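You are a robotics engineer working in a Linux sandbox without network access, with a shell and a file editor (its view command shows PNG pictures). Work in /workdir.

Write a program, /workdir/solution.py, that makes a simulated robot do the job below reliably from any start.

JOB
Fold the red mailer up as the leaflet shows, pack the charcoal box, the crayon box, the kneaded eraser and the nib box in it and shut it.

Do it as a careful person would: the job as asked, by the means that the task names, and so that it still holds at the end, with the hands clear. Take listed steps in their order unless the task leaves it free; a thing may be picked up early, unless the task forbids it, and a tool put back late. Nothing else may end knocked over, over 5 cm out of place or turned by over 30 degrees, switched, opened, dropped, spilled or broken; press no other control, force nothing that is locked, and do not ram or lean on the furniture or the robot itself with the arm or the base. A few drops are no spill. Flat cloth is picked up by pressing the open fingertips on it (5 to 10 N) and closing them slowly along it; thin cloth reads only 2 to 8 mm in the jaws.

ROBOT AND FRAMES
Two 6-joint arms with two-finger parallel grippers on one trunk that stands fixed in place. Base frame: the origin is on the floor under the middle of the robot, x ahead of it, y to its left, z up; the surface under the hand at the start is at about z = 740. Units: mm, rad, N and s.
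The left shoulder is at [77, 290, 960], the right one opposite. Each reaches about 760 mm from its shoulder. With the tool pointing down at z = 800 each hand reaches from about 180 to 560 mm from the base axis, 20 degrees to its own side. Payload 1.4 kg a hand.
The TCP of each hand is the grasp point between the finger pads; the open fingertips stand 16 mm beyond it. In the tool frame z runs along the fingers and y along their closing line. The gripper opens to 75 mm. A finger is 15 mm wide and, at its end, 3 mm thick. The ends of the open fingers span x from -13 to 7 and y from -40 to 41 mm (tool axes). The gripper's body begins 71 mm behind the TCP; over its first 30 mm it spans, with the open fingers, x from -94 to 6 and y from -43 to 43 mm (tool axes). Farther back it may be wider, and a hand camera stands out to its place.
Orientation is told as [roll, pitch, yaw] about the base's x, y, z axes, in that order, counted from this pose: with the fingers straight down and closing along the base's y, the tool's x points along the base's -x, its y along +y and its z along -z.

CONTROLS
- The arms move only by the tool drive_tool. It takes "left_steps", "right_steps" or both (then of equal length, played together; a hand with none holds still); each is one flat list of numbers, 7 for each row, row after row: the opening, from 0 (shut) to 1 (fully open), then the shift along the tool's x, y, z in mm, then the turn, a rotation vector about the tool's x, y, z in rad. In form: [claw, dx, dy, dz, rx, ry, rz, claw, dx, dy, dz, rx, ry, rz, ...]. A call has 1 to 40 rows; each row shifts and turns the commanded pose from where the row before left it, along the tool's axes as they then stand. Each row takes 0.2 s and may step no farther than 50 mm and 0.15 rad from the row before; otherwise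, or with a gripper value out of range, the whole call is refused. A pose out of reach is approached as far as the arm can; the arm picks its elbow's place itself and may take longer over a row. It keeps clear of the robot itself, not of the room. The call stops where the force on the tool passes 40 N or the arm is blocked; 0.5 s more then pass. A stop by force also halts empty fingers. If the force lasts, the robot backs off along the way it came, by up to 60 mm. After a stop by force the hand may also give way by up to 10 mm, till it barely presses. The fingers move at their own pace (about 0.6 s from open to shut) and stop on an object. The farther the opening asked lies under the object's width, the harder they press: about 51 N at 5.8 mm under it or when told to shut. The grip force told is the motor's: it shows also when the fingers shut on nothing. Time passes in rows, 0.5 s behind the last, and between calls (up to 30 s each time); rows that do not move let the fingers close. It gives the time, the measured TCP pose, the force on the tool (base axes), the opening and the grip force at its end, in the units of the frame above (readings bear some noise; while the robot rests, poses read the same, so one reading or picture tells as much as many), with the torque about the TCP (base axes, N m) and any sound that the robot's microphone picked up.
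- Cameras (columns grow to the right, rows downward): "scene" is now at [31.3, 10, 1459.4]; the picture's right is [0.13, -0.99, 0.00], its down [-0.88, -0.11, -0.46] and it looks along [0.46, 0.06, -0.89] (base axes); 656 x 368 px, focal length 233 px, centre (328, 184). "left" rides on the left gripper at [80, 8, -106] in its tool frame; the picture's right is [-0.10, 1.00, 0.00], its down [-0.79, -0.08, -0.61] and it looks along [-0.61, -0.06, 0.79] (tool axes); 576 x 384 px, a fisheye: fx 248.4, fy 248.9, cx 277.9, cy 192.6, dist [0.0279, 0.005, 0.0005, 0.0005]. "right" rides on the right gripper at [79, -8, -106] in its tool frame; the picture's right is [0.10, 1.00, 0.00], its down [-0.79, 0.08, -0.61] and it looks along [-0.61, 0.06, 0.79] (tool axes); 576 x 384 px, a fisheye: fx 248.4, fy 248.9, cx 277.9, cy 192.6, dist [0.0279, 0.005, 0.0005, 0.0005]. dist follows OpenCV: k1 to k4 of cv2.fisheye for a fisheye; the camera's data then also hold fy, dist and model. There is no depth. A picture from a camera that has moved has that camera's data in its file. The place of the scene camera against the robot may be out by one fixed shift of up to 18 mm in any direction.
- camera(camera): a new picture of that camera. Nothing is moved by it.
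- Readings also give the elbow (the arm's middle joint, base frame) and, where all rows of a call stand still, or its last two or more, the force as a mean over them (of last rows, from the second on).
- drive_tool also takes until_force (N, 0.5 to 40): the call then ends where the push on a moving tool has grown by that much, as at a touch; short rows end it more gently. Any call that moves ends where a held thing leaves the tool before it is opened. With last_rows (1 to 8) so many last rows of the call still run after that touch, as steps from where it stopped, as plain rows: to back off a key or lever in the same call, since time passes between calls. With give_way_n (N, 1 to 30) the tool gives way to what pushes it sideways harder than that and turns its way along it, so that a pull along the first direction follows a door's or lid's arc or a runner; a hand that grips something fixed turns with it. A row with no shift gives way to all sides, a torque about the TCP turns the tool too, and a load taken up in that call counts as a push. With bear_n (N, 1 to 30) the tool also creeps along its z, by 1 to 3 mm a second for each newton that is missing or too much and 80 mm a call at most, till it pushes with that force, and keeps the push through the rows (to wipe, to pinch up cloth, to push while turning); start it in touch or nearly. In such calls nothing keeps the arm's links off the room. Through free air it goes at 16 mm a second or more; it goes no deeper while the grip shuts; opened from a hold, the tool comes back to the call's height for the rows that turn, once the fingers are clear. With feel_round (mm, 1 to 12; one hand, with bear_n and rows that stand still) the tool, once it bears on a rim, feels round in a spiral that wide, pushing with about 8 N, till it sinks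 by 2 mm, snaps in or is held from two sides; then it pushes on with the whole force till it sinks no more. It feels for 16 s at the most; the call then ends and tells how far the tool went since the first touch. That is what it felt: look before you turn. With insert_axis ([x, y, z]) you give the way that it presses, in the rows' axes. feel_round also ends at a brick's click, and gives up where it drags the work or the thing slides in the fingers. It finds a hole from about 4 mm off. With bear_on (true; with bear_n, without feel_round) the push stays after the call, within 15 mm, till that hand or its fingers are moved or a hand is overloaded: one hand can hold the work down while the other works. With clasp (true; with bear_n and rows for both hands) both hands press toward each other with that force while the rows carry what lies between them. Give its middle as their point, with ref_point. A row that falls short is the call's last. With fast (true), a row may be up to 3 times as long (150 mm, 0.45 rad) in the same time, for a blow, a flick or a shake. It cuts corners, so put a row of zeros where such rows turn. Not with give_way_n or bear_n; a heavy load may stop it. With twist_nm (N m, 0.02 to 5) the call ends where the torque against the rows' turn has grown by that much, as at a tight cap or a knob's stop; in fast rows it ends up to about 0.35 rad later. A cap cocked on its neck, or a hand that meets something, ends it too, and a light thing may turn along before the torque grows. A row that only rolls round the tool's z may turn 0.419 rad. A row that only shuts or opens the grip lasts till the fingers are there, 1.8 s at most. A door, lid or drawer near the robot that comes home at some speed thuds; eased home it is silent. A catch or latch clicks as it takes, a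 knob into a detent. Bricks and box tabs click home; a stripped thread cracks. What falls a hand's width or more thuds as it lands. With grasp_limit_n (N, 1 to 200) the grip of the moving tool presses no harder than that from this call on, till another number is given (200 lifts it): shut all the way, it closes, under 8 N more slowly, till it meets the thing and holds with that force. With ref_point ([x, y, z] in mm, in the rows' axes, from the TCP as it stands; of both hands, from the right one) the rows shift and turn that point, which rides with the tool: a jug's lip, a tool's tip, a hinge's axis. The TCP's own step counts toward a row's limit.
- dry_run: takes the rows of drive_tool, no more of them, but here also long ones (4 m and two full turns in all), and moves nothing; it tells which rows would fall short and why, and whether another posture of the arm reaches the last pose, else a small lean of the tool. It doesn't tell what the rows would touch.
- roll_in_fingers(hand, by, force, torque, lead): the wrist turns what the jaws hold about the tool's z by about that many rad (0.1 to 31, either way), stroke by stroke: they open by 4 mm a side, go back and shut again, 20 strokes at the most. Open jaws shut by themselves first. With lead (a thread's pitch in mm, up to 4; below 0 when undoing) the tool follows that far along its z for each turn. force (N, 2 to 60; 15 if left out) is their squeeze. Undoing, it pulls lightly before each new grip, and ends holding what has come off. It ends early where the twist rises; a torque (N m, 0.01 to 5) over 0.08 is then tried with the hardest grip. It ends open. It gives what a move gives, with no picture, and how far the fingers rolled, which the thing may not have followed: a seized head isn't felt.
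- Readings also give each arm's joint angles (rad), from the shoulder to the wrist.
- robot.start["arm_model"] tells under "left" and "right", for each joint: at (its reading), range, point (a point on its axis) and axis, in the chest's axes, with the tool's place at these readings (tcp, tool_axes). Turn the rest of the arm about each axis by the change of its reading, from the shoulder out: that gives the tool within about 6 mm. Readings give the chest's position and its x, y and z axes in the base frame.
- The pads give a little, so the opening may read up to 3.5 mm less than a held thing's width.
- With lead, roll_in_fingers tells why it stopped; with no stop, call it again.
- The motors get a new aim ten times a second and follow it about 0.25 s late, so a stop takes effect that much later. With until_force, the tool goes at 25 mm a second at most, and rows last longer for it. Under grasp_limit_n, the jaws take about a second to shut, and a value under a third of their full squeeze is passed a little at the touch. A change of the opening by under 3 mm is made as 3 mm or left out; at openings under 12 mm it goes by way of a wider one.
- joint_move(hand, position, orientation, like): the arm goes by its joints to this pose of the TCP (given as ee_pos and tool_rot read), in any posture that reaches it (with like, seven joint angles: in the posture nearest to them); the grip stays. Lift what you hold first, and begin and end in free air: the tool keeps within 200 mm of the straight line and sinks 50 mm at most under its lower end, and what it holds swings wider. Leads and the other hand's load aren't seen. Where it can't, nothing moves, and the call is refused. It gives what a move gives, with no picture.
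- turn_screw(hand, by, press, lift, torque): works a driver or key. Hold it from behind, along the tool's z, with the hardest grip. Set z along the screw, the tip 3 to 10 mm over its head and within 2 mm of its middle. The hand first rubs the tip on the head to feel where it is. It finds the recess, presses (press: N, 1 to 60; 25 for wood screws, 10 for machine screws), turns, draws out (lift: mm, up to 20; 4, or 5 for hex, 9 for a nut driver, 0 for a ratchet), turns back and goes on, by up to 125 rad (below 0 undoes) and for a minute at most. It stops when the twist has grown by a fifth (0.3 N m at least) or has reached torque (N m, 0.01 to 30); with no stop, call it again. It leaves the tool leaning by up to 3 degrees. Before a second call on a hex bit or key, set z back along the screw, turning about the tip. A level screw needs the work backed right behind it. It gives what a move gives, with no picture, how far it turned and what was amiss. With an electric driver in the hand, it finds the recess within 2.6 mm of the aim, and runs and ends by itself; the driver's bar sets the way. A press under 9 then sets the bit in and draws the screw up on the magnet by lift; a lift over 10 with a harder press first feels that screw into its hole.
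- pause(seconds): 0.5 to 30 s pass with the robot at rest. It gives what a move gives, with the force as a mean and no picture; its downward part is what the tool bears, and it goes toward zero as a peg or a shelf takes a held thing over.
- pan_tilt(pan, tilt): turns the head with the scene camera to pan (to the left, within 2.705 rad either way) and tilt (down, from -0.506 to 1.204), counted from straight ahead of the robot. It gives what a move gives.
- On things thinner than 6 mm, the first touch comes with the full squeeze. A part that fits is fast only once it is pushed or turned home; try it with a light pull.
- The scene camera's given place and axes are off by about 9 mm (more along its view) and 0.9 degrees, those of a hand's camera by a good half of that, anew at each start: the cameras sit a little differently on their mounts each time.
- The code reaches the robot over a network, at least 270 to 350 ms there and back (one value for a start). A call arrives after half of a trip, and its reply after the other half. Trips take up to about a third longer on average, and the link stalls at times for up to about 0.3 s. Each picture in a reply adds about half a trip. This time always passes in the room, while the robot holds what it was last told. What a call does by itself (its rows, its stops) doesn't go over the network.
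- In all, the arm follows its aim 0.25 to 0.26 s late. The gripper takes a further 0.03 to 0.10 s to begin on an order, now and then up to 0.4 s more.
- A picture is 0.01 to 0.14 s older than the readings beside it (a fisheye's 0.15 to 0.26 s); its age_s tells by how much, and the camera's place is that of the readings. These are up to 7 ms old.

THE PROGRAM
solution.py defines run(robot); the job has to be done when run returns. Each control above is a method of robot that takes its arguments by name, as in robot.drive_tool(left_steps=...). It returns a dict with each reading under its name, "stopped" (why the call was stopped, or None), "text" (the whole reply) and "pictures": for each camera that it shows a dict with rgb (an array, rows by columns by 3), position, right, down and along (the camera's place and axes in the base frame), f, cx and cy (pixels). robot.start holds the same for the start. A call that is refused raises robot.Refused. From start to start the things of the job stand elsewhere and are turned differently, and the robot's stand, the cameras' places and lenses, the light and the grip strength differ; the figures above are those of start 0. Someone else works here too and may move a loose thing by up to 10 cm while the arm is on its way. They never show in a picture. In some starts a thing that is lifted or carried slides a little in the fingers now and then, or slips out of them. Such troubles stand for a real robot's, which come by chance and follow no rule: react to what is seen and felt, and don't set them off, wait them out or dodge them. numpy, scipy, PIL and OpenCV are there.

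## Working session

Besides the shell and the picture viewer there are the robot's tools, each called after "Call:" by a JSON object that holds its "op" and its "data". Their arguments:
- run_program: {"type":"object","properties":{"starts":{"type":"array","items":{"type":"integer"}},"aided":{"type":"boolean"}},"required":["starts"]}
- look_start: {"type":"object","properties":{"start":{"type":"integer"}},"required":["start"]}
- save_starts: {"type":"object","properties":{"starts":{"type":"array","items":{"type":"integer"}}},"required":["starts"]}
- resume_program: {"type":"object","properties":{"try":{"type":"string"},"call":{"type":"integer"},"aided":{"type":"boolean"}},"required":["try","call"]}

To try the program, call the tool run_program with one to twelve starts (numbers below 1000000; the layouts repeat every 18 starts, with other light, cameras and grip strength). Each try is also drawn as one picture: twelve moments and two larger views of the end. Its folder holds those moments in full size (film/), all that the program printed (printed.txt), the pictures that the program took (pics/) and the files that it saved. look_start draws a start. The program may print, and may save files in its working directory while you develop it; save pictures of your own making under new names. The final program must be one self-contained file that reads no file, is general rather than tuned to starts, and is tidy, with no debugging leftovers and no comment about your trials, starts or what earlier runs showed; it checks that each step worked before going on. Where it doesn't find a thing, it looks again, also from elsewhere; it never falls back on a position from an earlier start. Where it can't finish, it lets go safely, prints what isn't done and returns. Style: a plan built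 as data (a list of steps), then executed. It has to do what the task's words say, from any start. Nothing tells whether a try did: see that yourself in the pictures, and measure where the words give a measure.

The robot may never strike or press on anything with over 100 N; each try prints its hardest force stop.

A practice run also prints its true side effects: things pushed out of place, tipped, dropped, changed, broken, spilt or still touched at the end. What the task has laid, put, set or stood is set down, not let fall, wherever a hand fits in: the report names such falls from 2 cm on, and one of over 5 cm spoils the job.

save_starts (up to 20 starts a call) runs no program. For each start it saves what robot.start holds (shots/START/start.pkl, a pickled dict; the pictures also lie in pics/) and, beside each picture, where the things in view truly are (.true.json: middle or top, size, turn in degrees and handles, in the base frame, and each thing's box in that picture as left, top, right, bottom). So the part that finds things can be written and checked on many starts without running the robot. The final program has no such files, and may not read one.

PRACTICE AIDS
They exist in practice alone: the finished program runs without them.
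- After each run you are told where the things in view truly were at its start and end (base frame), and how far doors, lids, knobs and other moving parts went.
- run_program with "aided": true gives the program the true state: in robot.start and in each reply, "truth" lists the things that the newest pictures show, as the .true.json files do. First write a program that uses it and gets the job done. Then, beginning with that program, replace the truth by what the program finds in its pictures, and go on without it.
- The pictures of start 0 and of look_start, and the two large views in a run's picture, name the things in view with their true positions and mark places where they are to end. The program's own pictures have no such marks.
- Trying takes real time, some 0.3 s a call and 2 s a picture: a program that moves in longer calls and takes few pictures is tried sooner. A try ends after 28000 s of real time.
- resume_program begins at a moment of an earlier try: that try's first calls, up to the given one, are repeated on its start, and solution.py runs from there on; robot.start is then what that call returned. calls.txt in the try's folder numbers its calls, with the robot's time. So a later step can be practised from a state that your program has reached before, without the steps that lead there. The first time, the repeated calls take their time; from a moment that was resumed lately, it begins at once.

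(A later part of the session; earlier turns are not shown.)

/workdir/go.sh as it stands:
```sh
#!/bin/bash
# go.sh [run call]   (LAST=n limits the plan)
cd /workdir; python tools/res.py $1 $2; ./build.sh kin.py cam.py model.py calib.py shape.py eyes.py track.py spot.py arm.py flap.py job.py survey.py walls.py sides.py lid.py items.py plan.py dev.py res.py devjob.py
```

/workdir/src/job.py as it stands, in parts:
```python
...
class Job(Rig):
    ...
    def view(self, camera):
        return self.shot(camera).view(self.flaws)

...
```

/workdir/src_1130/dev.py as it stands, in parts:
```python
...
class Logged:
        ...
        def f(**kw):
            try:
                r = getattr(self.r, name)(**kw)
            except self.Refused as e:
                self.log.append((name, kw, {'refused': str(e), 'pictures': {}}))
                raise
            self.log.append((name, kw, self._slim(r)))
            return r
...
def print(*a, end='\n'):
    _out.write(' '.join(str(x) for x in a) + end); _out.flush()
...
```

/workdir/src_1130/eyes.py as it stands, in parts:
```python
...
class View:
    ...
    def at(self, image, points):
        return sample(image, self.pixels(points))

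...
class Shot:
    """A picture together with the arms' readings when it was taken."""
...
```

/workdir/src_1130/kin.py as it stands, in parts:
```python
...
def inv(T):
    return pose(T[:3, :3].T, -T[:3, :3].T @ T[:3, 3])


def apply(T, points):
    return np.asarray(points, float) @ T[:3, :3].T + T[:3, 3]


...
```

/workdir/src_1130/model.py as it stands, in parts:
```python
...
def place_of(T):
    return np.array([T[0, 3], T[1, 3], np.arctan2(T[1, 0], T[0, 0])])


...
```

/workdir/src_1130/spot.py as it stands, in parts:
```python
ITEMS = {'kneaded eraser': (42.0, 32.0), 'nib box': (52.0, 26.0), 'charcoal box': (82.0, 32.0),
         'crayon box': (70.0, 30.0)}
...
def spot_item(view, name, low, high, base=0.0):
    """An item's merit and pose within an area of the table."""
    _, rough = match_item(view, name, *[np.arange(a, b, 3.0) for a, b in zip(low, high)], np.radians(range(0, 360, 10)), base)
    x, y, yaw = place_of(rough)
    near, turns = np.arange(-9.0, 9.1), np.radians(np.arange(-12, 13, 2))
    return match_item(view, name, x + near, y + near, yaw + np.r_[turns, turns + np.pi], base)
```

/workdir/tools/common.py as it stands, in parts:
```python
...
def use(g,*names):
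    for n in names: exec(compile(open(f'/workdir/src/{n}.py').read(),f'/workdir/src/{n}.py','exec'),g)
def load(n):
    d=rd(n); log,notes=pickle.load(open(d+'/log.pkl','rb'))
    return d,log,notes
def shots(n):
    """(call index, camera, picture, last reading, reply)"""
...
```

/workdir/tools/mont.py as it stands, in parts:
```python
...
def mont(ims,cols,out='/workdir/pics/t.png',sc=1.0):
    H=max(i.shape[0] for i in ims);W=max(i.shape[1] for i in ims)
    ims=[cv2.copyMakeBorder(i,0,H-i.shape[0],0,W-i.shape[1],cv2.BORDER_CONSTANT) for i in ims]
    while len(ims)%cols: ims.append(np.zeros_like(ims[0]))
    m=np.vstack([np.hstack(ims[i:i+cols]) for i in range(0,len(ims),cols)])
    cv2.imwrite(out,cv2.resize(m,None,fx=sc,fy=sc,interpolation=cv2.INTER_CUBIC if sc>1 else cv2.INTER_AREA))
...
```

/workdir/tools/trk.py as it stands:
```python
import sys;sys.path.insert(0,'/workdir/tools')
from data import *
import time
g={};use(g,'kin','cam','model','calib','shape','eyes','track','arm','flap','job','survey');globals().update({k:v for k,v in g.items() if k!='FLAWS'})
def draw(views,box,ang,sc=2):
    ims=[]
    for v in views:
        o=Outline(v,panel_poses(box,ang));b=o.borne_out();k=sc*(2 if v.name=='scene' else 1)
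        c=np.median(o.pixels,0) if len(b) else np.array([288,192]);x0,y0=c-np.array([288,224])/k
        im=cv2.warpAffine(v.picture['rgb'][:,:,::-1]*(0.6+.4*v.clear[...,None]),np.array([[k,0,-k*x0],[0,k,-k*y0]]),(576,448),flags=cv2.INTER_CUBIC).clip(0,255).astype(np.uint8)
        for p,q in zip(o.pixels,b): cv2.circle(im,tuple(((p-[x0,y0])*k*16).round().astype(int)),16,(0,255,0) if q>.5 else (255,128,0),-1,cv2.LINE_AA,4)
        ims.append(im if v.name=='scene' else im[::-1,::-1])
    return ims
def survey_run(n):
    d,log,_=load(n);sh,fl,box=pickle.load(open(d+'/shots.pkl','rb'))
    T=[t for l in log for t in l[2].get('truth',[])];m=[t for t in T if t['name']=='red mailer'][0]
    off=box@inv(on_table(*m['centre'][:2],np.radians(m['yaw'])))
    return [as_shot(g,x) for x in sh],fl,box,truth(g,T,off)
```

View /workdir/pics/t.png

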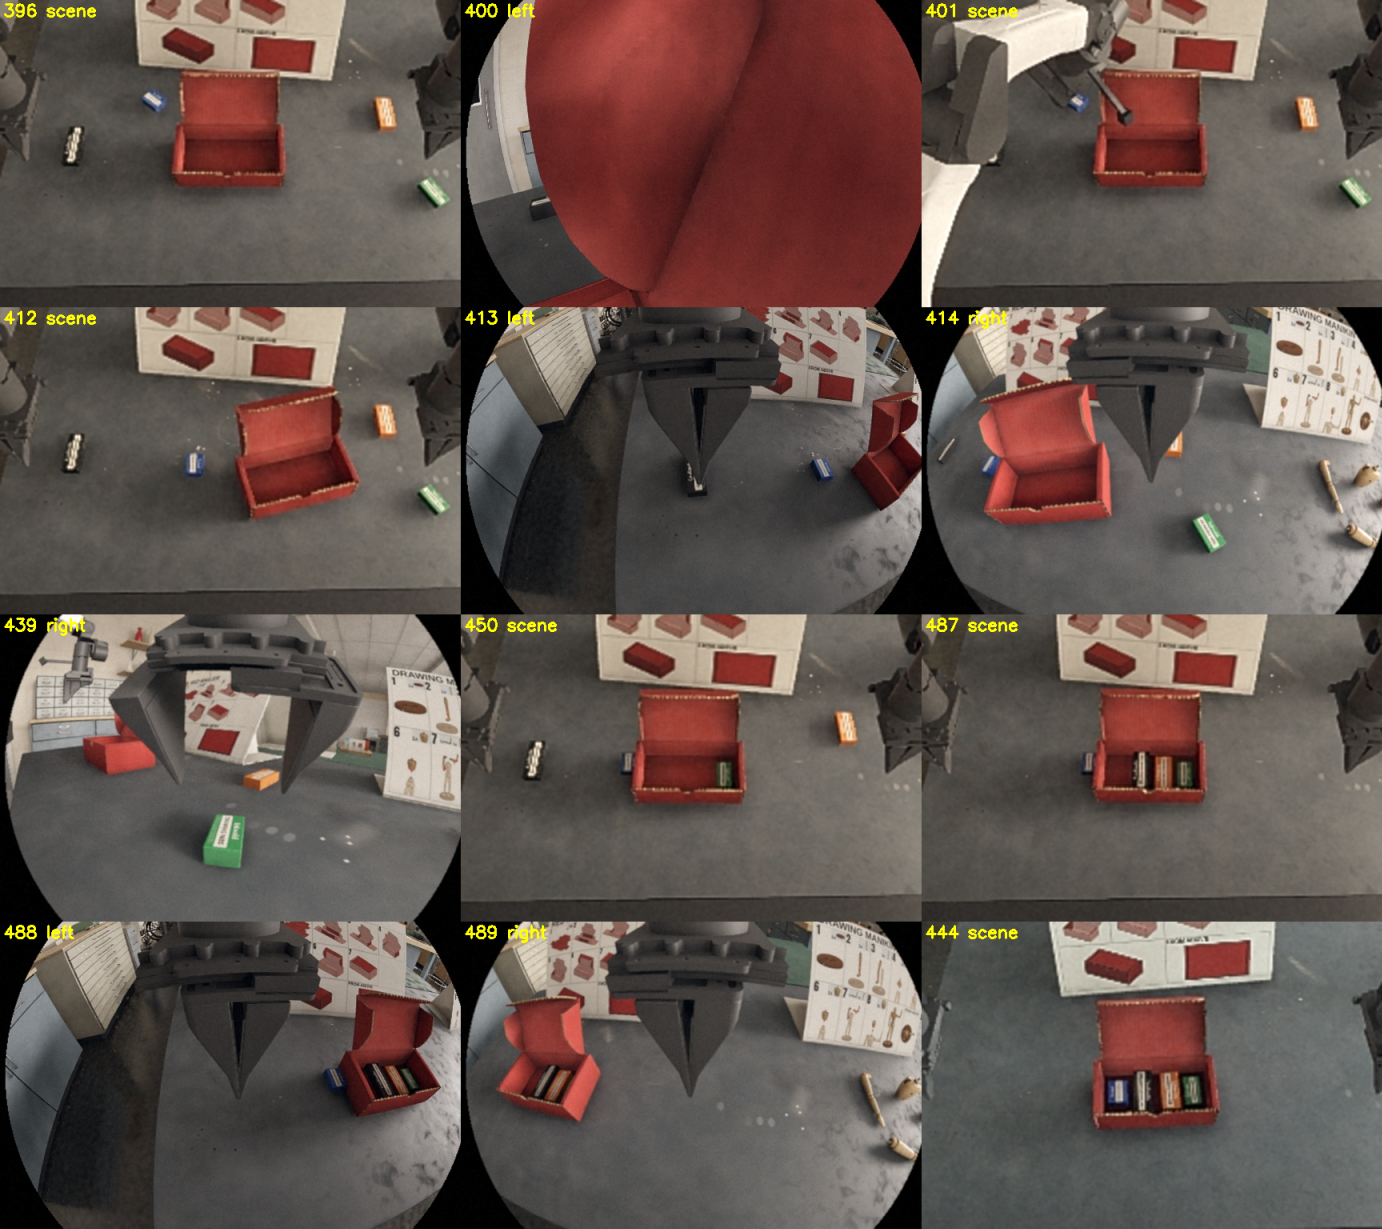

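```bash
cd /workdir && cat tools/looks.py tools/view.py | head -70; ./go.sh; cat > /tmp/c.py <<'E'
import sys;sys.path.insert(0,'/workdir/tools')
from common import *
use(globals(),'kin','cam','model','calib','shape','eyes','track','spot','arm','flap')
for st in (3,4,8,16):
    sh,lk,fl,off=pickle.load(open('runs/087_start%d/shots.pkl'%st,'rb'))
    for n,nv,before,cr,box,ang,tr in lk[-8:-1]:
        o=[]
        for m,s in sh:
            if n-nv<m<=n and s['name']=='scene':
                S=Shot.__new__(Shot);S.__dict__.update(s);S.picture=dict(s['picture'],rgb=cv2.imdecode(s['picture']['rgb'],1));v=S.view(fl)
                for name in ITEMS:
                    me,p=spot_item(v,name,box[:2,3]-(40,85),box[:2,3]+(40,85),3)
                    o.append('%s %.2f %s'%(name[:4],me,(place_of(inv(box)@p)*[1,1,57.3]).round().astype(int)))
        print(st,n,*o)
E
python /tmp/c.py
```

```text
import sys;sys.path.insert(0,'/workdir/tools')
from trk import *
def dec(x):
    return as_shot(g,dict(x,picture=dict(x['picture'],rgb=cv2.imdecode(x['picture']['rgb'],1)))) if x['picture']['rgb'].ndim<3 else as_shot(g,x)
def looks(run):
    r,s=run.split('/');d=glob.glob('/workdir/runs/%03d_start%s'%(int(r),s))[0];shots,L,fl,off=pickle.load(open(d+'/shots.pkl','rb'))
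    S=dict(shots)
    return {n:((lambda n=n:[dec(S[k]).view(fl) for k in range(max(k for k in S if k<=n and S[k]['name']=='scene'),n+1)]),before,cr,box,ang,true) for n,nv,before,cr,box,ang,true in L if n in S}
def show(a): return {k:round(v) for k,v in a.items() if abs(v)>2}
from mock import *
def slabs(g,B,angles):
    F=g['frames'](angles)
    return {n:g['apply'](B@F[n],np.vstack([p[3]+[0,0,1.5],p[3]-[0,0,1.5]])) for n,p in g['PANELS'].items()}
def render(parts,az,el,centre,scale=1.2,size=(480,400),label=''):
    """parts: list of (points,bgr). z-buffer, orthographic; az = where the viewer stands (deg, base frame)"""
    a,e=np.radians([az,el]);d=-np.array([np.cos(a)*np.cos(e),np.sin(a)*np.cos(e),np.sin(e)])
    r=np.array([-np.sin(a),np.cos(a),0]);dn=np.cross(d,r);M=np.array([r,dn,d])
    im=np.full((size[1],size[0],3),235,np.uint8);zb=np.full(im.shape[:2],1e9,np.float32);idb=np.zeros(im.shape[:2],np.int32)
    for k,(P,c) in enumerate(parts):
        Q=(P-centre)@M.T*scale+[size[0]/2,size[1]/2,0];h=ConvexHull(Q)
        for s,eq in zip(h.simplices,h.equations):
            if eq[2]>-1e-3: continue
            t=Q[s];x0,y0=np.clip(np.floor(t[:,:2].min(0)),0,size).astype(int);x1,y1=np.clip(np.ceil(t[:,:2].max(0))+1,0,size).astype(int)
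            if x1<=x0 or y1<=y0: continue
            m=np.zeros((y1-y0,x1-x0),np.uint8);cv2.fillConvexPoly(m,((t[:,:2]-[x0,y0])*16).astype(np.int32),1,shift=4)
            z=np.clip(-(eq[0]*np.arange(x0,x1)[None]+eq[1]*np.arange(y0,y1)[:,None]+eq[3])/eq[2],t[:,2].min(),t[:,2].max())
            m=(m>0)&(z<zb[y0:y1,x0:x1]);zb[y0:y1,x0:x1][m]=z[m];idb[y0:y1,x0:x1][m]=k+1
            im[y0:y1,x0:x1][m]=np.array(c)*(0.55+0.45*abs(eq[:3]@[.3,.5,.81]))
    ed=(idb!=np.roll(idb,1,0))|(idb!=np.roll(idb,1,1));im[ed]=im[ed]*0.6
    cv2.putText(im,label,(4,16),0,.5,(0,0,0));return im
def scene(g,B,angles,hands):
    parts=[(p,(70,70,230)) for p in slabs(g,B,angles).values()]
    for h,(T,w) in hands.items(): parts+=[(p,(230,160,90) if h=='left' else (110,200,110)) for p in g['arm_parts'](h,T,w)[:-1]]
    return parts
def views(g,B,angles,hands,label='',which=((180,8),(270,3),(180,89)),**k):
    p=scene(g,B,angles,hands);return [render(p,az,el,B[:3,3]+[0,0,90],label=label,**k) for az,el in which]
3 364 knea -0.00 [ 93 -50 -89] nib  -0.00 [ -56  -33 -169] char 0.06 [-92 -34  -1] cray 0.07 [-60 -35 -13]
3 378 knea -0.00 [ 93 -50 -89] nib  0.00 [ 93 -50 -89] char 0.05 [-92 -34  -1] cray 0.06 [-52 -34  -9]
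3 386 knea -0.00 [ 92 -52 -90] nib  -0.00 [ 92 -52 -90] char 0.06 [-93 -33  -2] cray 0.09 [ 42 -33 -10]
3 401 knea 1.28 [-64   5  88] nib  -0.00 [ 92 -52 -90] char 0.09 [-58   2 132] cray 0.08 [-64  -7  88]
3 416 knea 1.20 [-64   5  88] nib  1.09 [63  0 92] char 0.09 [-58   2 130] cray 0.14 [ 63  -7 -98]
3 431 knea 1.30 [-64   6  88] nib  1.03 [63  0 92] char 0.48 [-20   8 -94] cray 0.19 [-20  -7 -98]
3 446 knea 1.28 [-63   6  92] nib  1.12 [64  0 90] char 0.58 [-20   7 -94] cray 1.48 [ 27   2 -86]
4 453 knea -0.00 [ 94 -49 -88] nib  -0.00 [ 94 -49 -88] char 0.06 [-92 -33   2] cray 0.07 [-51 -31   8]
4 461 knea -0.00 [ 94 -49 -88] nib  -0.00 [ 94 -49 -88] char 0.07 [-92 -31   0] cray 0.08 [-65 -31 -10]
4 476 knea 0.30 [-62   2  90] nib  -0.00 [ 94 -49 -88] char 0.12 [-56  13  58] cray 0.12 [-62  -5  86]
4 498 knea 0.39 [-62   2  90] nib  0.33 [65  1 90] char 0.12 [-58  10  58] cray 0.24 [  64   -2 -106]
4 510 knea 0.36 [-62   2  90] nib  0.32 [65  1 90] char 0.12 [-57  11  60] cray 0.22 [  63   -3 -112]
4 525 knea 1.09 [-62   0  88] nib  0.40 [66  0 92] char 0.18 [-22   8  90] cray 0.27 [  65    0 -104]
4 540 knea 1.11 [-62   0  88] nib  0.39 [  63    0 -122] char 0.24 [-21   9  88] cray 1.44 [ 26   6 -94]
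8 362 knea -0.00 [ 94 -50 -88] nib  -0.00 [ 94 -50 -88] char 0.05 [-92 -34   0] cray 0.08 [-33 -34 -10]
8 376 knea -0.00 [ 94 -50 -89] nib  -0.00 [ 94 -50 -89] char 0.05 [-92 -34  -1] cray 0.08 [-69 -36 171]
8 384 knea -0.00 [ 93 -51 -89] nib  -0.00 [ 93 -51 -89] char 0.06 [-93 -31  -7] cray 0.16 [ 31 -36  11]
8 399 knea 0.39 [-59   1  87] nib  -0.00 [ 93 -51 -89] char 0.09 [-54   8  51] cray 0.15 [ 32 -36  11]
8 414 knea 0.60 [-59   0  89] nib  0.13 [ 65  11 -49] char 0.08 [-53  10  51] cray 0.19 [ 67  -1 -91]
8 429 knea 0.88 [-54   0 -89] nib  0.13 [ 66   9 -53] char 0.18 [-18   6  89] cray 0.19 [ 66  -7 -93]
8 444 knea 1.04 [-54  -1 -89] nib  0.67 [ 66  -2 -91] char 0.15 [-16   6  93] cray 1.51 [26  6 85]
16 414 knea -0.00 [  79  -71 -103] nib  -0.00 [  79  -71 -103] char 0.05 [ 66 -55 -91] cray 0.09 [-91 -20  93]
16 423 knea -0.00 [ 94 -49 -88] nib  -0.00 [ 94 -49 -88] char 0.07 [-92 -31  -6] cray 0.24 [ 52 -34  -8]
16 429 knea -0.00 [ 94 -48 -87] nib  -0.00 [ 94 -48 -87] char 0.01 [ 32 -49  79] cray 0.11 [ 40 -35  -9]
16 437 knea -0.00 [ 95 -48 -87] nib  -0.00 [ 95 -48 -87] char 0.05 [-92 -33  -3] cray 0.24 [ -1 -34  -3]
16 452 knea -0.00 [ 95 -48 -87] nib  0.08 [ 65   7 -47] char 0.07 [ 95 -41 175] cray 0.36 [ 61 -33   5]
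16 474 knea -0.00 [ 95 -47 -87] nib  0.04 [ 67  -8 131] char 0.08 [-13 -49  99] cray 0.79 [-17   2  89]
16 489 knea -0.00 [ 95 -47 -87] nib  0.05 [  67   -7 -133] char 0.08 [-17 -49 -97] cray 1.70 [24  3 89]
```

```bash
cd /workdir && cat > /tmp/c.py <<'E'
import sys;sys.path.insert(0,'/workdir/tools')
from common import *
use(globals(),'kin','cam','model','calib','shape','eyes','track','spot','arm','flap')
ims=[]
for st in (3,4,8,16):
    sh,lk,fl,off=pickle.load(open('runs/087_start%d/shots.pkl'%st,'rb'))
    for n,nv,before,cr,box,ang,tr in (lk[-7],lk[-4],lk[-3],lk[-2]):
        o=[]
        for m,s in sh:
            if n-nv<m<=n and s['name']=='scene':
                S=Shot.__new__(Shot);S.__dict__.update(s);S.picture=dict(s['picture'],rgb=cv2.imdecode(s['picture']['rgb'],1));v=S.view(fl);rgb=v.rgb
                G=apply(box,np.dstack([*np.meshgrid(np.arange(-110,110,.6),np.arange(70,-70,-.6)),np.full((234,367),19.)]));ims.append(np.clip(v.at(rgb,G)*1.8,0,255).astype(np.uint8)[:,:,::-1].copy())
                for name in ITEMS:
                  o.append(name[:4])
                  for k in (1,1.25,1.55):
                    v.rgb=rgb*np.float32([1.8,1.8*k,1.8*k])
                    me,p=spot_item(v,name,box[:2,3]-(20,75),box[:2,3]+(30,75),3)
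                    o.append('%.2f(%3d)'%(abs(me),place_of(inv(box)@p)[0]))
        print(st,n,*o)
mont(ims,4,sc=1)
E
python /tmp/c.py
```

```text
3 378 knea 0.00(-63) 0.00(-62) 0.00(-62) nib  0.00(-63) 0.00(-63) 0.00(-22) char 0.00(-78) 0.00(-18) 0.01(-25) cray 0.02(-31) 0.04(-32) 0.03(-31)
3 416 knea 1.41(-63) 1.77(-63) 1.79(-63) nib  1.31( 62) 1.86( 63) 1.82( 63) char 0.10(-62) 0.07(-55) 0.03( 64) cray 0.19( 62) 0.15( 62) 0.07( 62)
3 431 knea 1.47(-63) 1.77(-63) 1.80(-63) nib  1.24( 63) 1.95( 63) 1.90( 63) char 0.42(-19) 0.95(-20) 0.59(-19) cray 0.25(-20) 0.13( 57) 0.09( 56)
3 446 knea 1.46(-62) 1.80(-62) 1.83(-62) nib  1.38( 63) 2.01( 62) 2.01( 62) char 0.53(-19) 1.11(-19) 0.58(-19) cray 1.69( 27) 1.43( 27) 0.57( 25)
4 461 knea 0.00( 83) 0.00( 83) 0.00( 83) nib  0.00( 83) 0.00( 83) 0.01(-62) char 0.00( 84) 0.00(-34) 0.01(-30) cray 0.05( 41) 0.08( 41) 0.08( 41)
4 510 knea 0.45(-61) 1.46(-61) 1.51(-61) nib  0.43( 64) 1.64( 64) 1.68( 63) char 0.13(-56) 0.10(-58) 0.04(-59) cray 0.32( 65) 0.22( 65) 0.12( 59)
4 525 knea 1.25(-61) 1.66(-61) 1.67(-61) nib  0.51( 65) 1.66( 63) 1.66( 64) char 0.18(-20) 0.60(-20) 0.58(-19) cray 0.35( 65) 0.19( 63) 0.09(-16)
4 540 knea 1.26(-61) 1.65(-61) 1.66(-61) nib  0.53( 66) 1.71( 64) 1.75( 64) char 0.23(-20) 0.96(-19) 0.62(-19) cray 1.63( 26) 1.66( 26) 0.59( 26)
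8 376 knea 0.00( 83) 0.00( 83) 0.00( 83) nib  0.00( 83) 0.00(-33) 0.00(-53) char 0.00(-53) 0.00(-46) 0.00(-45) cray 0.02(-54) 0.04(-51) 0.05(-51)
8 414 knea 0.77(-59) 1.85(-59) 2.02(-59) nib  0.17( 66) 1.63( 65) 1.90( 65) char 0.10(-53) 0.10(-55) 0.04(-58) cray 0.34( 66) 0.34( 66) 0.25( 67)
8 429 knea 1.10(-54) 1.96(-59) 2.04(-59) nib  0.18( 66) 1.64( 65) 1.83( 64) char 0.20(-16) 0.40(-17) 0.57(-16) cray 0.31( 66) 0.27( 67) 0.18( 63)
8 444 knea 1.32(-54) 1.83(-53) 1.87(-53) nib  0.90( 65) 1.93( 65) 1.96( 65) char 0.13(-46) 0.68(-15) 0.79(-14) cray 1.76( 26) 1.73( 26) 0.72( 31)
16 423 knea 0.00( 84) 0.00( 84) 0.00( 84) nib  0.00( 84) 0.00(-69) 0.01( 60) char 0.01(-81) 0.01(-80) 0.01( 53) cray 0.10( 15) 0.13( -7) 0.12( -9)
16 452 knea 0.00( 84) 0.00( 84) 0.00( 84) nib  0.11( 64) 1.23( 66) 1.82( 65) char 0.01( 61) 0.04( 59) 0.02( 65) cray 0.36( 66) 0.25( 68) 0.24( 57)
16 474 knea 0.00( 84) 0.00( 84) 0.00( 84) nib  0.06( 67) 0.75( 67) 1.75( 67) char 0.04(-17) 0.35(-19) 0.40(-18) cray 1.12(-17) 0.65(-18) 0.41(-18)
16 489 knea 0.00( 84) 0.00( 84) 0.00( 84) nib  0.08( 68) 1.72( 66) 1.85( 65) char 0.05(-18) 0.54(-18) 0.43(-18) cray 1.96( 23) 1.95( 23) 1.16( 23)
```

View /workdir/pics/t.png

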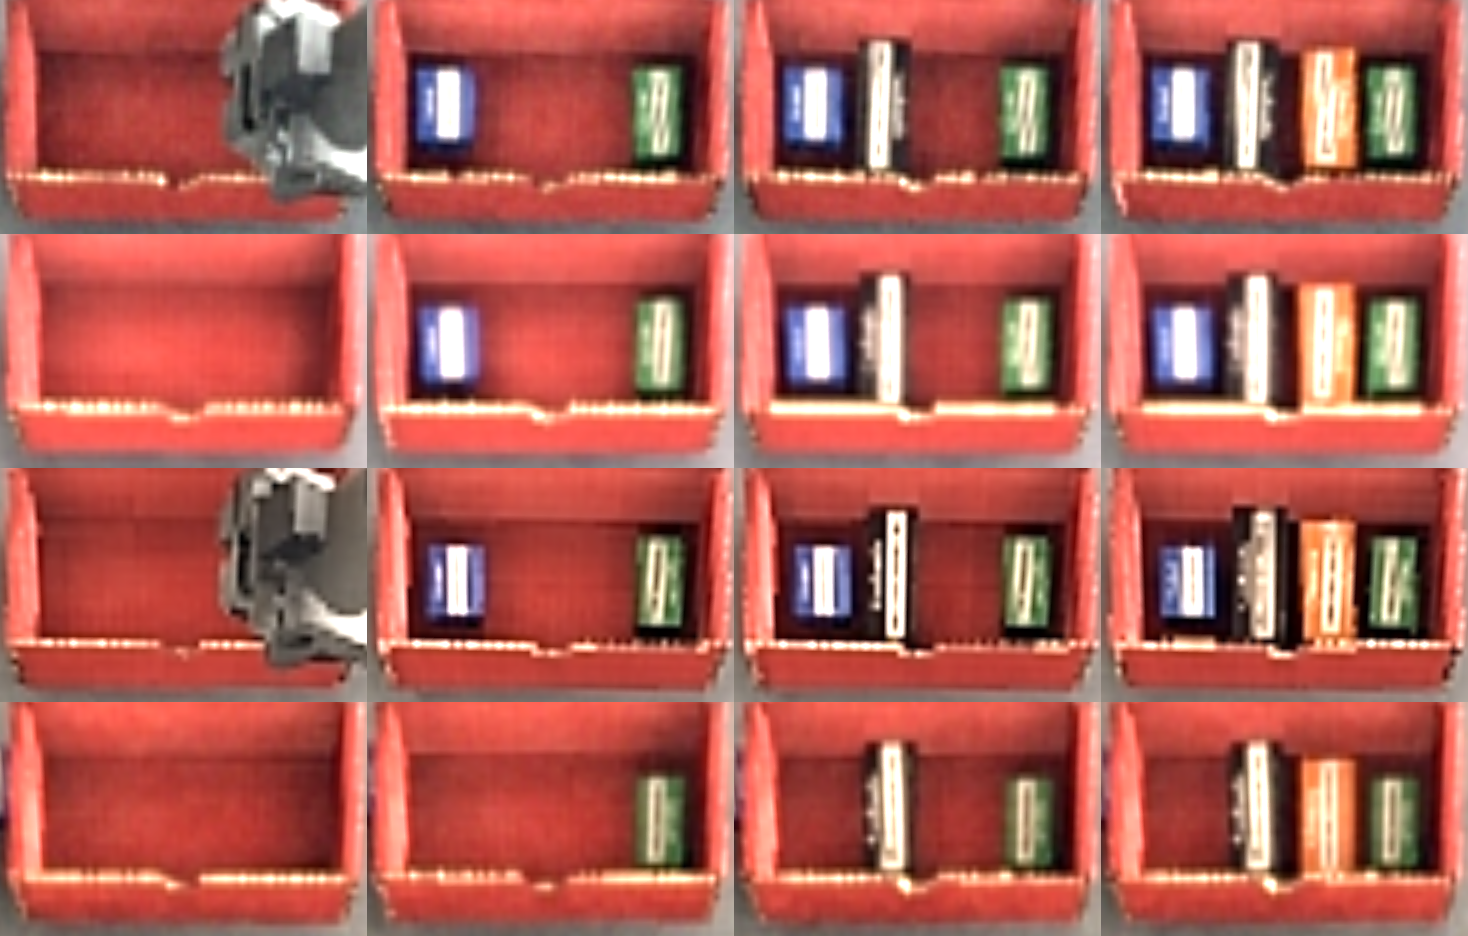

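```bash
cd /workdir && ls && wc -l src/*.py && cat go.sh && cat src/plan.py src/job.py
```

```text
build.sh
geo0.py
go.sh
out.sh
pics
runs
shots
solution.py
src
src_0733
src_0810
src_1130
start0
tools
x.sh
   166 src/arm.py
     2 src/cal1.py
    30 src/calib.py
    32 src/cam.py
    37 src/dev.py
    67 src/devjob.py
    60 src/devjob_old.py
    47 src/exp1.py
    42 src/exp2.py
    63 src/exp3.py
    18 src/exp4.py
    99 src/eyes.py
    94 src/flap.py
   149 src/items.py
   131 src/job.py
   105 src/kin.py
   119 src/lid.py
    43 src/m1.py
    56 src/m2.py
    13 src/m3.py
    10 src/m4.py
    11 src/m5.py
     2 src/m6.py
    11 src/m7.py
    15 src/m8.py
    94 src/model.py
    76 src/plan.py
     4 src/res.py
    30 src/shape.py
   196 src/sides.py
    46 src/spot.py
   145 src/survey.py
   164 src/track.py
   193 src/walls.py
  2370 total
#!/bin/bash
# go.sh [run call]   (LAST=n limits the plan)
cd /workdir; python tools/res.py $1 $2; ./build.sh kin.py cam.py model.py calib.py shape.py eyes.py track.py spot.py arm.py flap.py job.py survey.py walls.py sides.py lid.py items.py plan.py dev.py res.py devjob.py
Step = namedtuple('Step', 'name act creases done tries')


def bent(crease, least):
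    return lambda job: job.angles[crease] >= least


PLAN = [
    Step('find the mailer and measure the arms', measure_arms, [], lambda job: job.measured, 3),
    Step('find the things to pack', find_items, [], lambda job: job.leftmost, 2),
    Step('make room', park, [], lambda job: not misplaced(job), 8),
    Step('slide the mailer round', slide_round, list(SPOTS), lambda job: job.lies_at(job.sideways(), 15, 7), 16),
    *[Step('press the %s wing flat' % WORKER[s], partial(press_flat, name='wing' + TAG[s]), ['wing' + TAG[s]],
           lambda job, s=s: job.angles['wing' + TAG[s]] < 25, 2) for s in (-1, 1)],
    Step("lift the front wall's edge", partial(lift_edge, name='front'), ['front'], bent('front', LIFTED), 5),
    Step("lift the lid's edge", partial(lift_edge, name='tuck'), ['tuck'], bent('tuck', LIFTED), 5),
    Step('raise the back wall', raise_back, ['back', 'lid', 'tuck', 'back ear L', 'back ear R'], bent('back', 81), 4),
    Step('raise the front wall', raise_front, ['front'], bent('front', 38), 3),
    Step('turn the front wall to the robot', turn_round, [], partial(can_hold, s=1), 4),
    *[Step('fold the %s %s ear in' % (WORKER[s], wall), partial(fold_ear, s=s, wall=wall), [wall + ' ear' + TAG[s]],
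           bent(wall + ' ear' + TAG[s], 65), 3) for s in (1, -1) for wall in ('front', 'back')],
    *[Step('roll the %s wall in' % WORKER[s], partial(fold_side, s=s), ['outer' + TAG[s], 'top' + TAG[s]],
           lambda job, s=s: s in job.clicked, 4) for s in (-1, 1)],
    Step("fold the lid's tuck flap", partial(tip_tuck, s=1), ['lid', 'tuck'], bent('tuck', 68), 3),
    *[Step("fold the lid's %s wing" % WORKER[s], partial(fold_wing, s=s), ['lid', 'wing' + TAG[s]],
           bent('wing' + TAG[s], 83), 3) for s in (1, -1)],
    *[Step('pack the ' + name, partial(pack, name=name), [], lambda job, name=name: name in job.packed, 4)
      for name in SLOTS],
    Step('shut the lid', partial(shut, s=1), ['lid', 'tuck'], bent('lid', 79), 1),
]


def back_off(job):
    """Eases off, opens the jaws a little and draws both hands back along their fingers and to their sides."""
    for hand in sorted(HANDS, key=lambda hand: hand == job.holder):
        arm = job.arms[hand]
        way = arm.here(arm.goal.opening)
        opened = way.but(opening=arm.width + 20)
        with suppress(Trouble):
            job.move({hand: [way, opened, opened, opened.but(-45 * way.R[:, 2])]}, 10, grasp_limit_n=200)
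        with suppress(Trouble):
            job.home(hand)
    if job.holder:
        job.holder, job.angles['front'] = None, job.front_rest


def attempt(job, step, act):
    try:
        act(job)
    except Trouble as trouble:
        print('%s: %s' % (step.name, trouble))
        job.tell([f.name + ':%d' % f.lineno for f in traceback.extract_tb(trouble.__traceback__)][1:5])
        back_off(job)


def carry_out(job, step):
    """Tries a step till it is seen to be done; tells whether it is."""
    for _ in range(step.tries):
        if job.views and step.done(job):
            break
        job.begin(step)
        if job.views or not job.measured:
            attempt(job, step, step.act)
        if job.measured and not job.views:
            attempt(job, step, lambda job: job.look(*step.creases))
    return job.views and step.done(job)


def run(robot):
    job = Job(robot)
    for number, step in enumerate(PLAN):
        if not carry_out(job, step):
            back_off(job)
            print('Not done: ' + '; '.join(step.name for step in PLAN[number:]))
            return
    print('The mailer is folded, packed and shut.')
BENCH = pose(None, (0, 0, TABLE))


def upright(camera):
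    return tool(EZ, unit(np.asarray(camera) * [1, 1, 0]))


def toward_shoulder(hand, at):
    return unit([60.0 - at[0], 300.0 * SIDE[hand] - at[1], 0.0])


def easiest(options, least=0.06):
    """Of (merit, choice) pairs, the best choice."""
    merit, choice = max(options, key=lambda option: option[0], default=(-np.inf, None))
    if merit < least:
        raise Trouble('it lies out of reach')
    return choice


def cheapest(options):
    return easiest(((-cost, choice) for cost, choice in options), -1e6)


class Job(Rig):
    """The arms together with what is known of the mailer: its pose and its creases' angles."""

    def __init__(self, robot):
        super().__init__(robot)
        self.measured, self.box, self.angles = False, None, dict.fromkeys(PANELS, 0.0)
        self.holder, self.front_rest = None, 0.0
        self.misses = Counter()
        self.items, self.packed, self.clicked = {}, set(), set()
        self.far = self.near = self.leftmost = None
        self.flaws = {'scene': np.zeros(6), **{hand: arm.flaws for hand, arm in self.arms.items()}}

    def shot(self, camera):
        return Shot(camera, self.robot.camera(camera=camera)['pictures'][camera], self.arms)

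    def view(self, camera):
        return self.shot(camera).view(self.flaws)

    def outlooks(self):
        """Views from the head and the free hands: first from their places at the sides, then from elsewhere."""
        free = [hand for hand in HANDS if not self.arms[hand].goal.force.any()]
        self.home(*free)
        for x, y, z in ((300, 420, 170), (450, 340, 220), (300, 230, 240), (340, 300, 160)):
            yield [self.view(camera) for camera in ('scene', *free)]
            spots = {hand: (x, y * SIDE[hand], z) for hand in free}
            self.travel({hand: [Way(upright(toward_shoulder(hand, at)), at, 0)] * 3 for hand, at in spots.items()}, 110, BENCH)

    def look(self, *creases):
        """Finds the mailer anew; the named creases may have moved far."""
        for least, views in zip((0.72, 0.68, 0.64, 0.6), self.outlooks()):
            share, box, angles = track(views, self.box, self.angles, creases)
            self.share = share
            if share > least:
                self.views, self.box, self.angles = views, box, angles
                return
        raise Trouble('the mailer is not seen clearly')

    def lies_at(self, goal, within, degrees):
        return (np.linalg.norm(self.box[:3, 3] - goal[:3, 3]) < within
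                and abs(place_of(inv(goal) @ self.box)[2]) < np.radians(degrees))

    def sideways(self):
        """Where the long walls are raised: with the front wall to the right and the lid to the left."""
        return placed(min(max(430.0, self.near + 150), self.far - 245), -75, 100)

    def facing(self):
        """Where the rest is done: with the front wall toward the robot."""
        return on_table(min(415.0, self.far - 195), 0, -np.pi / 2)

    def room(self, hand, ways, box=None):
        """The least ease of some ways, counting also the table's edge, the leaflet and the other hand's place."""
        least, box = np.inf, self.box if box is None else box
        for way in ways:
            T = box @ way.pose
            least = min(least, ease(hand, T))
            if least < 0:
                break
            if way.force.any():
                q, _, lead = self.arms[hand].solve(way.carried(box))
                least = min(least, ease(hand, forward(hand, q + lead)) - 0.05)
            x, y, z = np.vstack(arm_parts(hand, T, 0)[:-2]).T
            edge = apply(T, TIP)[0] - self.near if way.at[2] < 10 else np.inf
            least = min(least, min(edge, self.far - (x - 0.15 * (z - TABLE)).max(), 220 + (y * SIDE[hand]).min()) / 100)
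        return least

    def clear_height(self):
        return 50.0 if self.angles['front'] < 8 else 100.0

    def go(self, hand, *ways, speed=25.0, frame=None, **options):
        self.move({hand: ways}, speed, self.box if frame is None else frame, **options)

    def goal(self, hand):
        return self.arms[hand].goal.carried(inv(self.box))

    def where(self, hand, point=TIP):
        return apply(inv(self.box) @ self.arms[hand].now(), point)

    def travel(self, goals, height=0.0, frame=None, **options):
        """Takes hands through the air, no lower than a height, the wrists turning joint by joint."""
        paths = {}
        for hand, ways in goals.items():
            ways = [way.carried(self.box if frame is None else frame) for way in ways]
            ends = [self.arms[hand].goal.free().about(TIP), ways[0].about(TIP)]
            a, b = [way.but(max(0.0, TABLE + height - way.at[2]) * EZ) for way in ends]
            qa, qb = [joints(hand, way.pose)[0] for way in (a, b)]
            paths[hand] = [a] + [b.but((1 - t) * (a.at - b.at), R=forward(hand, qa + t * (qb - qa))[:3, :3])
                                 for t in (0.25, 0.5, 0.75)] + [b] + ways
        self.move(paths, 40.0, **options)

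    def home(self, *hands):
        ways = {hand: Way(upright(-EX), (340, 300 * SIDE[hand], TABLE + 160), 0) for hand in hands}
        away = {hand: [way] * 2 for hand, way in ways.items() if np.abs(self.arms[hand].goal.pose - way.pose).max() > 0.01}
        if away:
            self.travel(away, 110, np.eye(4))
        for hand in away:
            self.settle(hand)

    def stand_aside(self, *hands):
        self.travel({hand: [Way(upright(swung(-EX, EY, 45 * SIDE[hand])), (290, 440 * SIDE[hand], 200), 0)] * 3
                     for hand in hands or HANDS}, 110, BENCH)

    def bent(self, name, angle):
        """Notes where a crease springs back to from an angle."""
        self.angles[name] = max(self.angles[name], 0.68 * angle - 15)

    def let_up(self, hand, shift=70 * EZ):
        way = self.goal(hand)
        self.go(hand, way.free(), way.free(6 * EZ), way.free(14 * EZ), way.free(shift))
```

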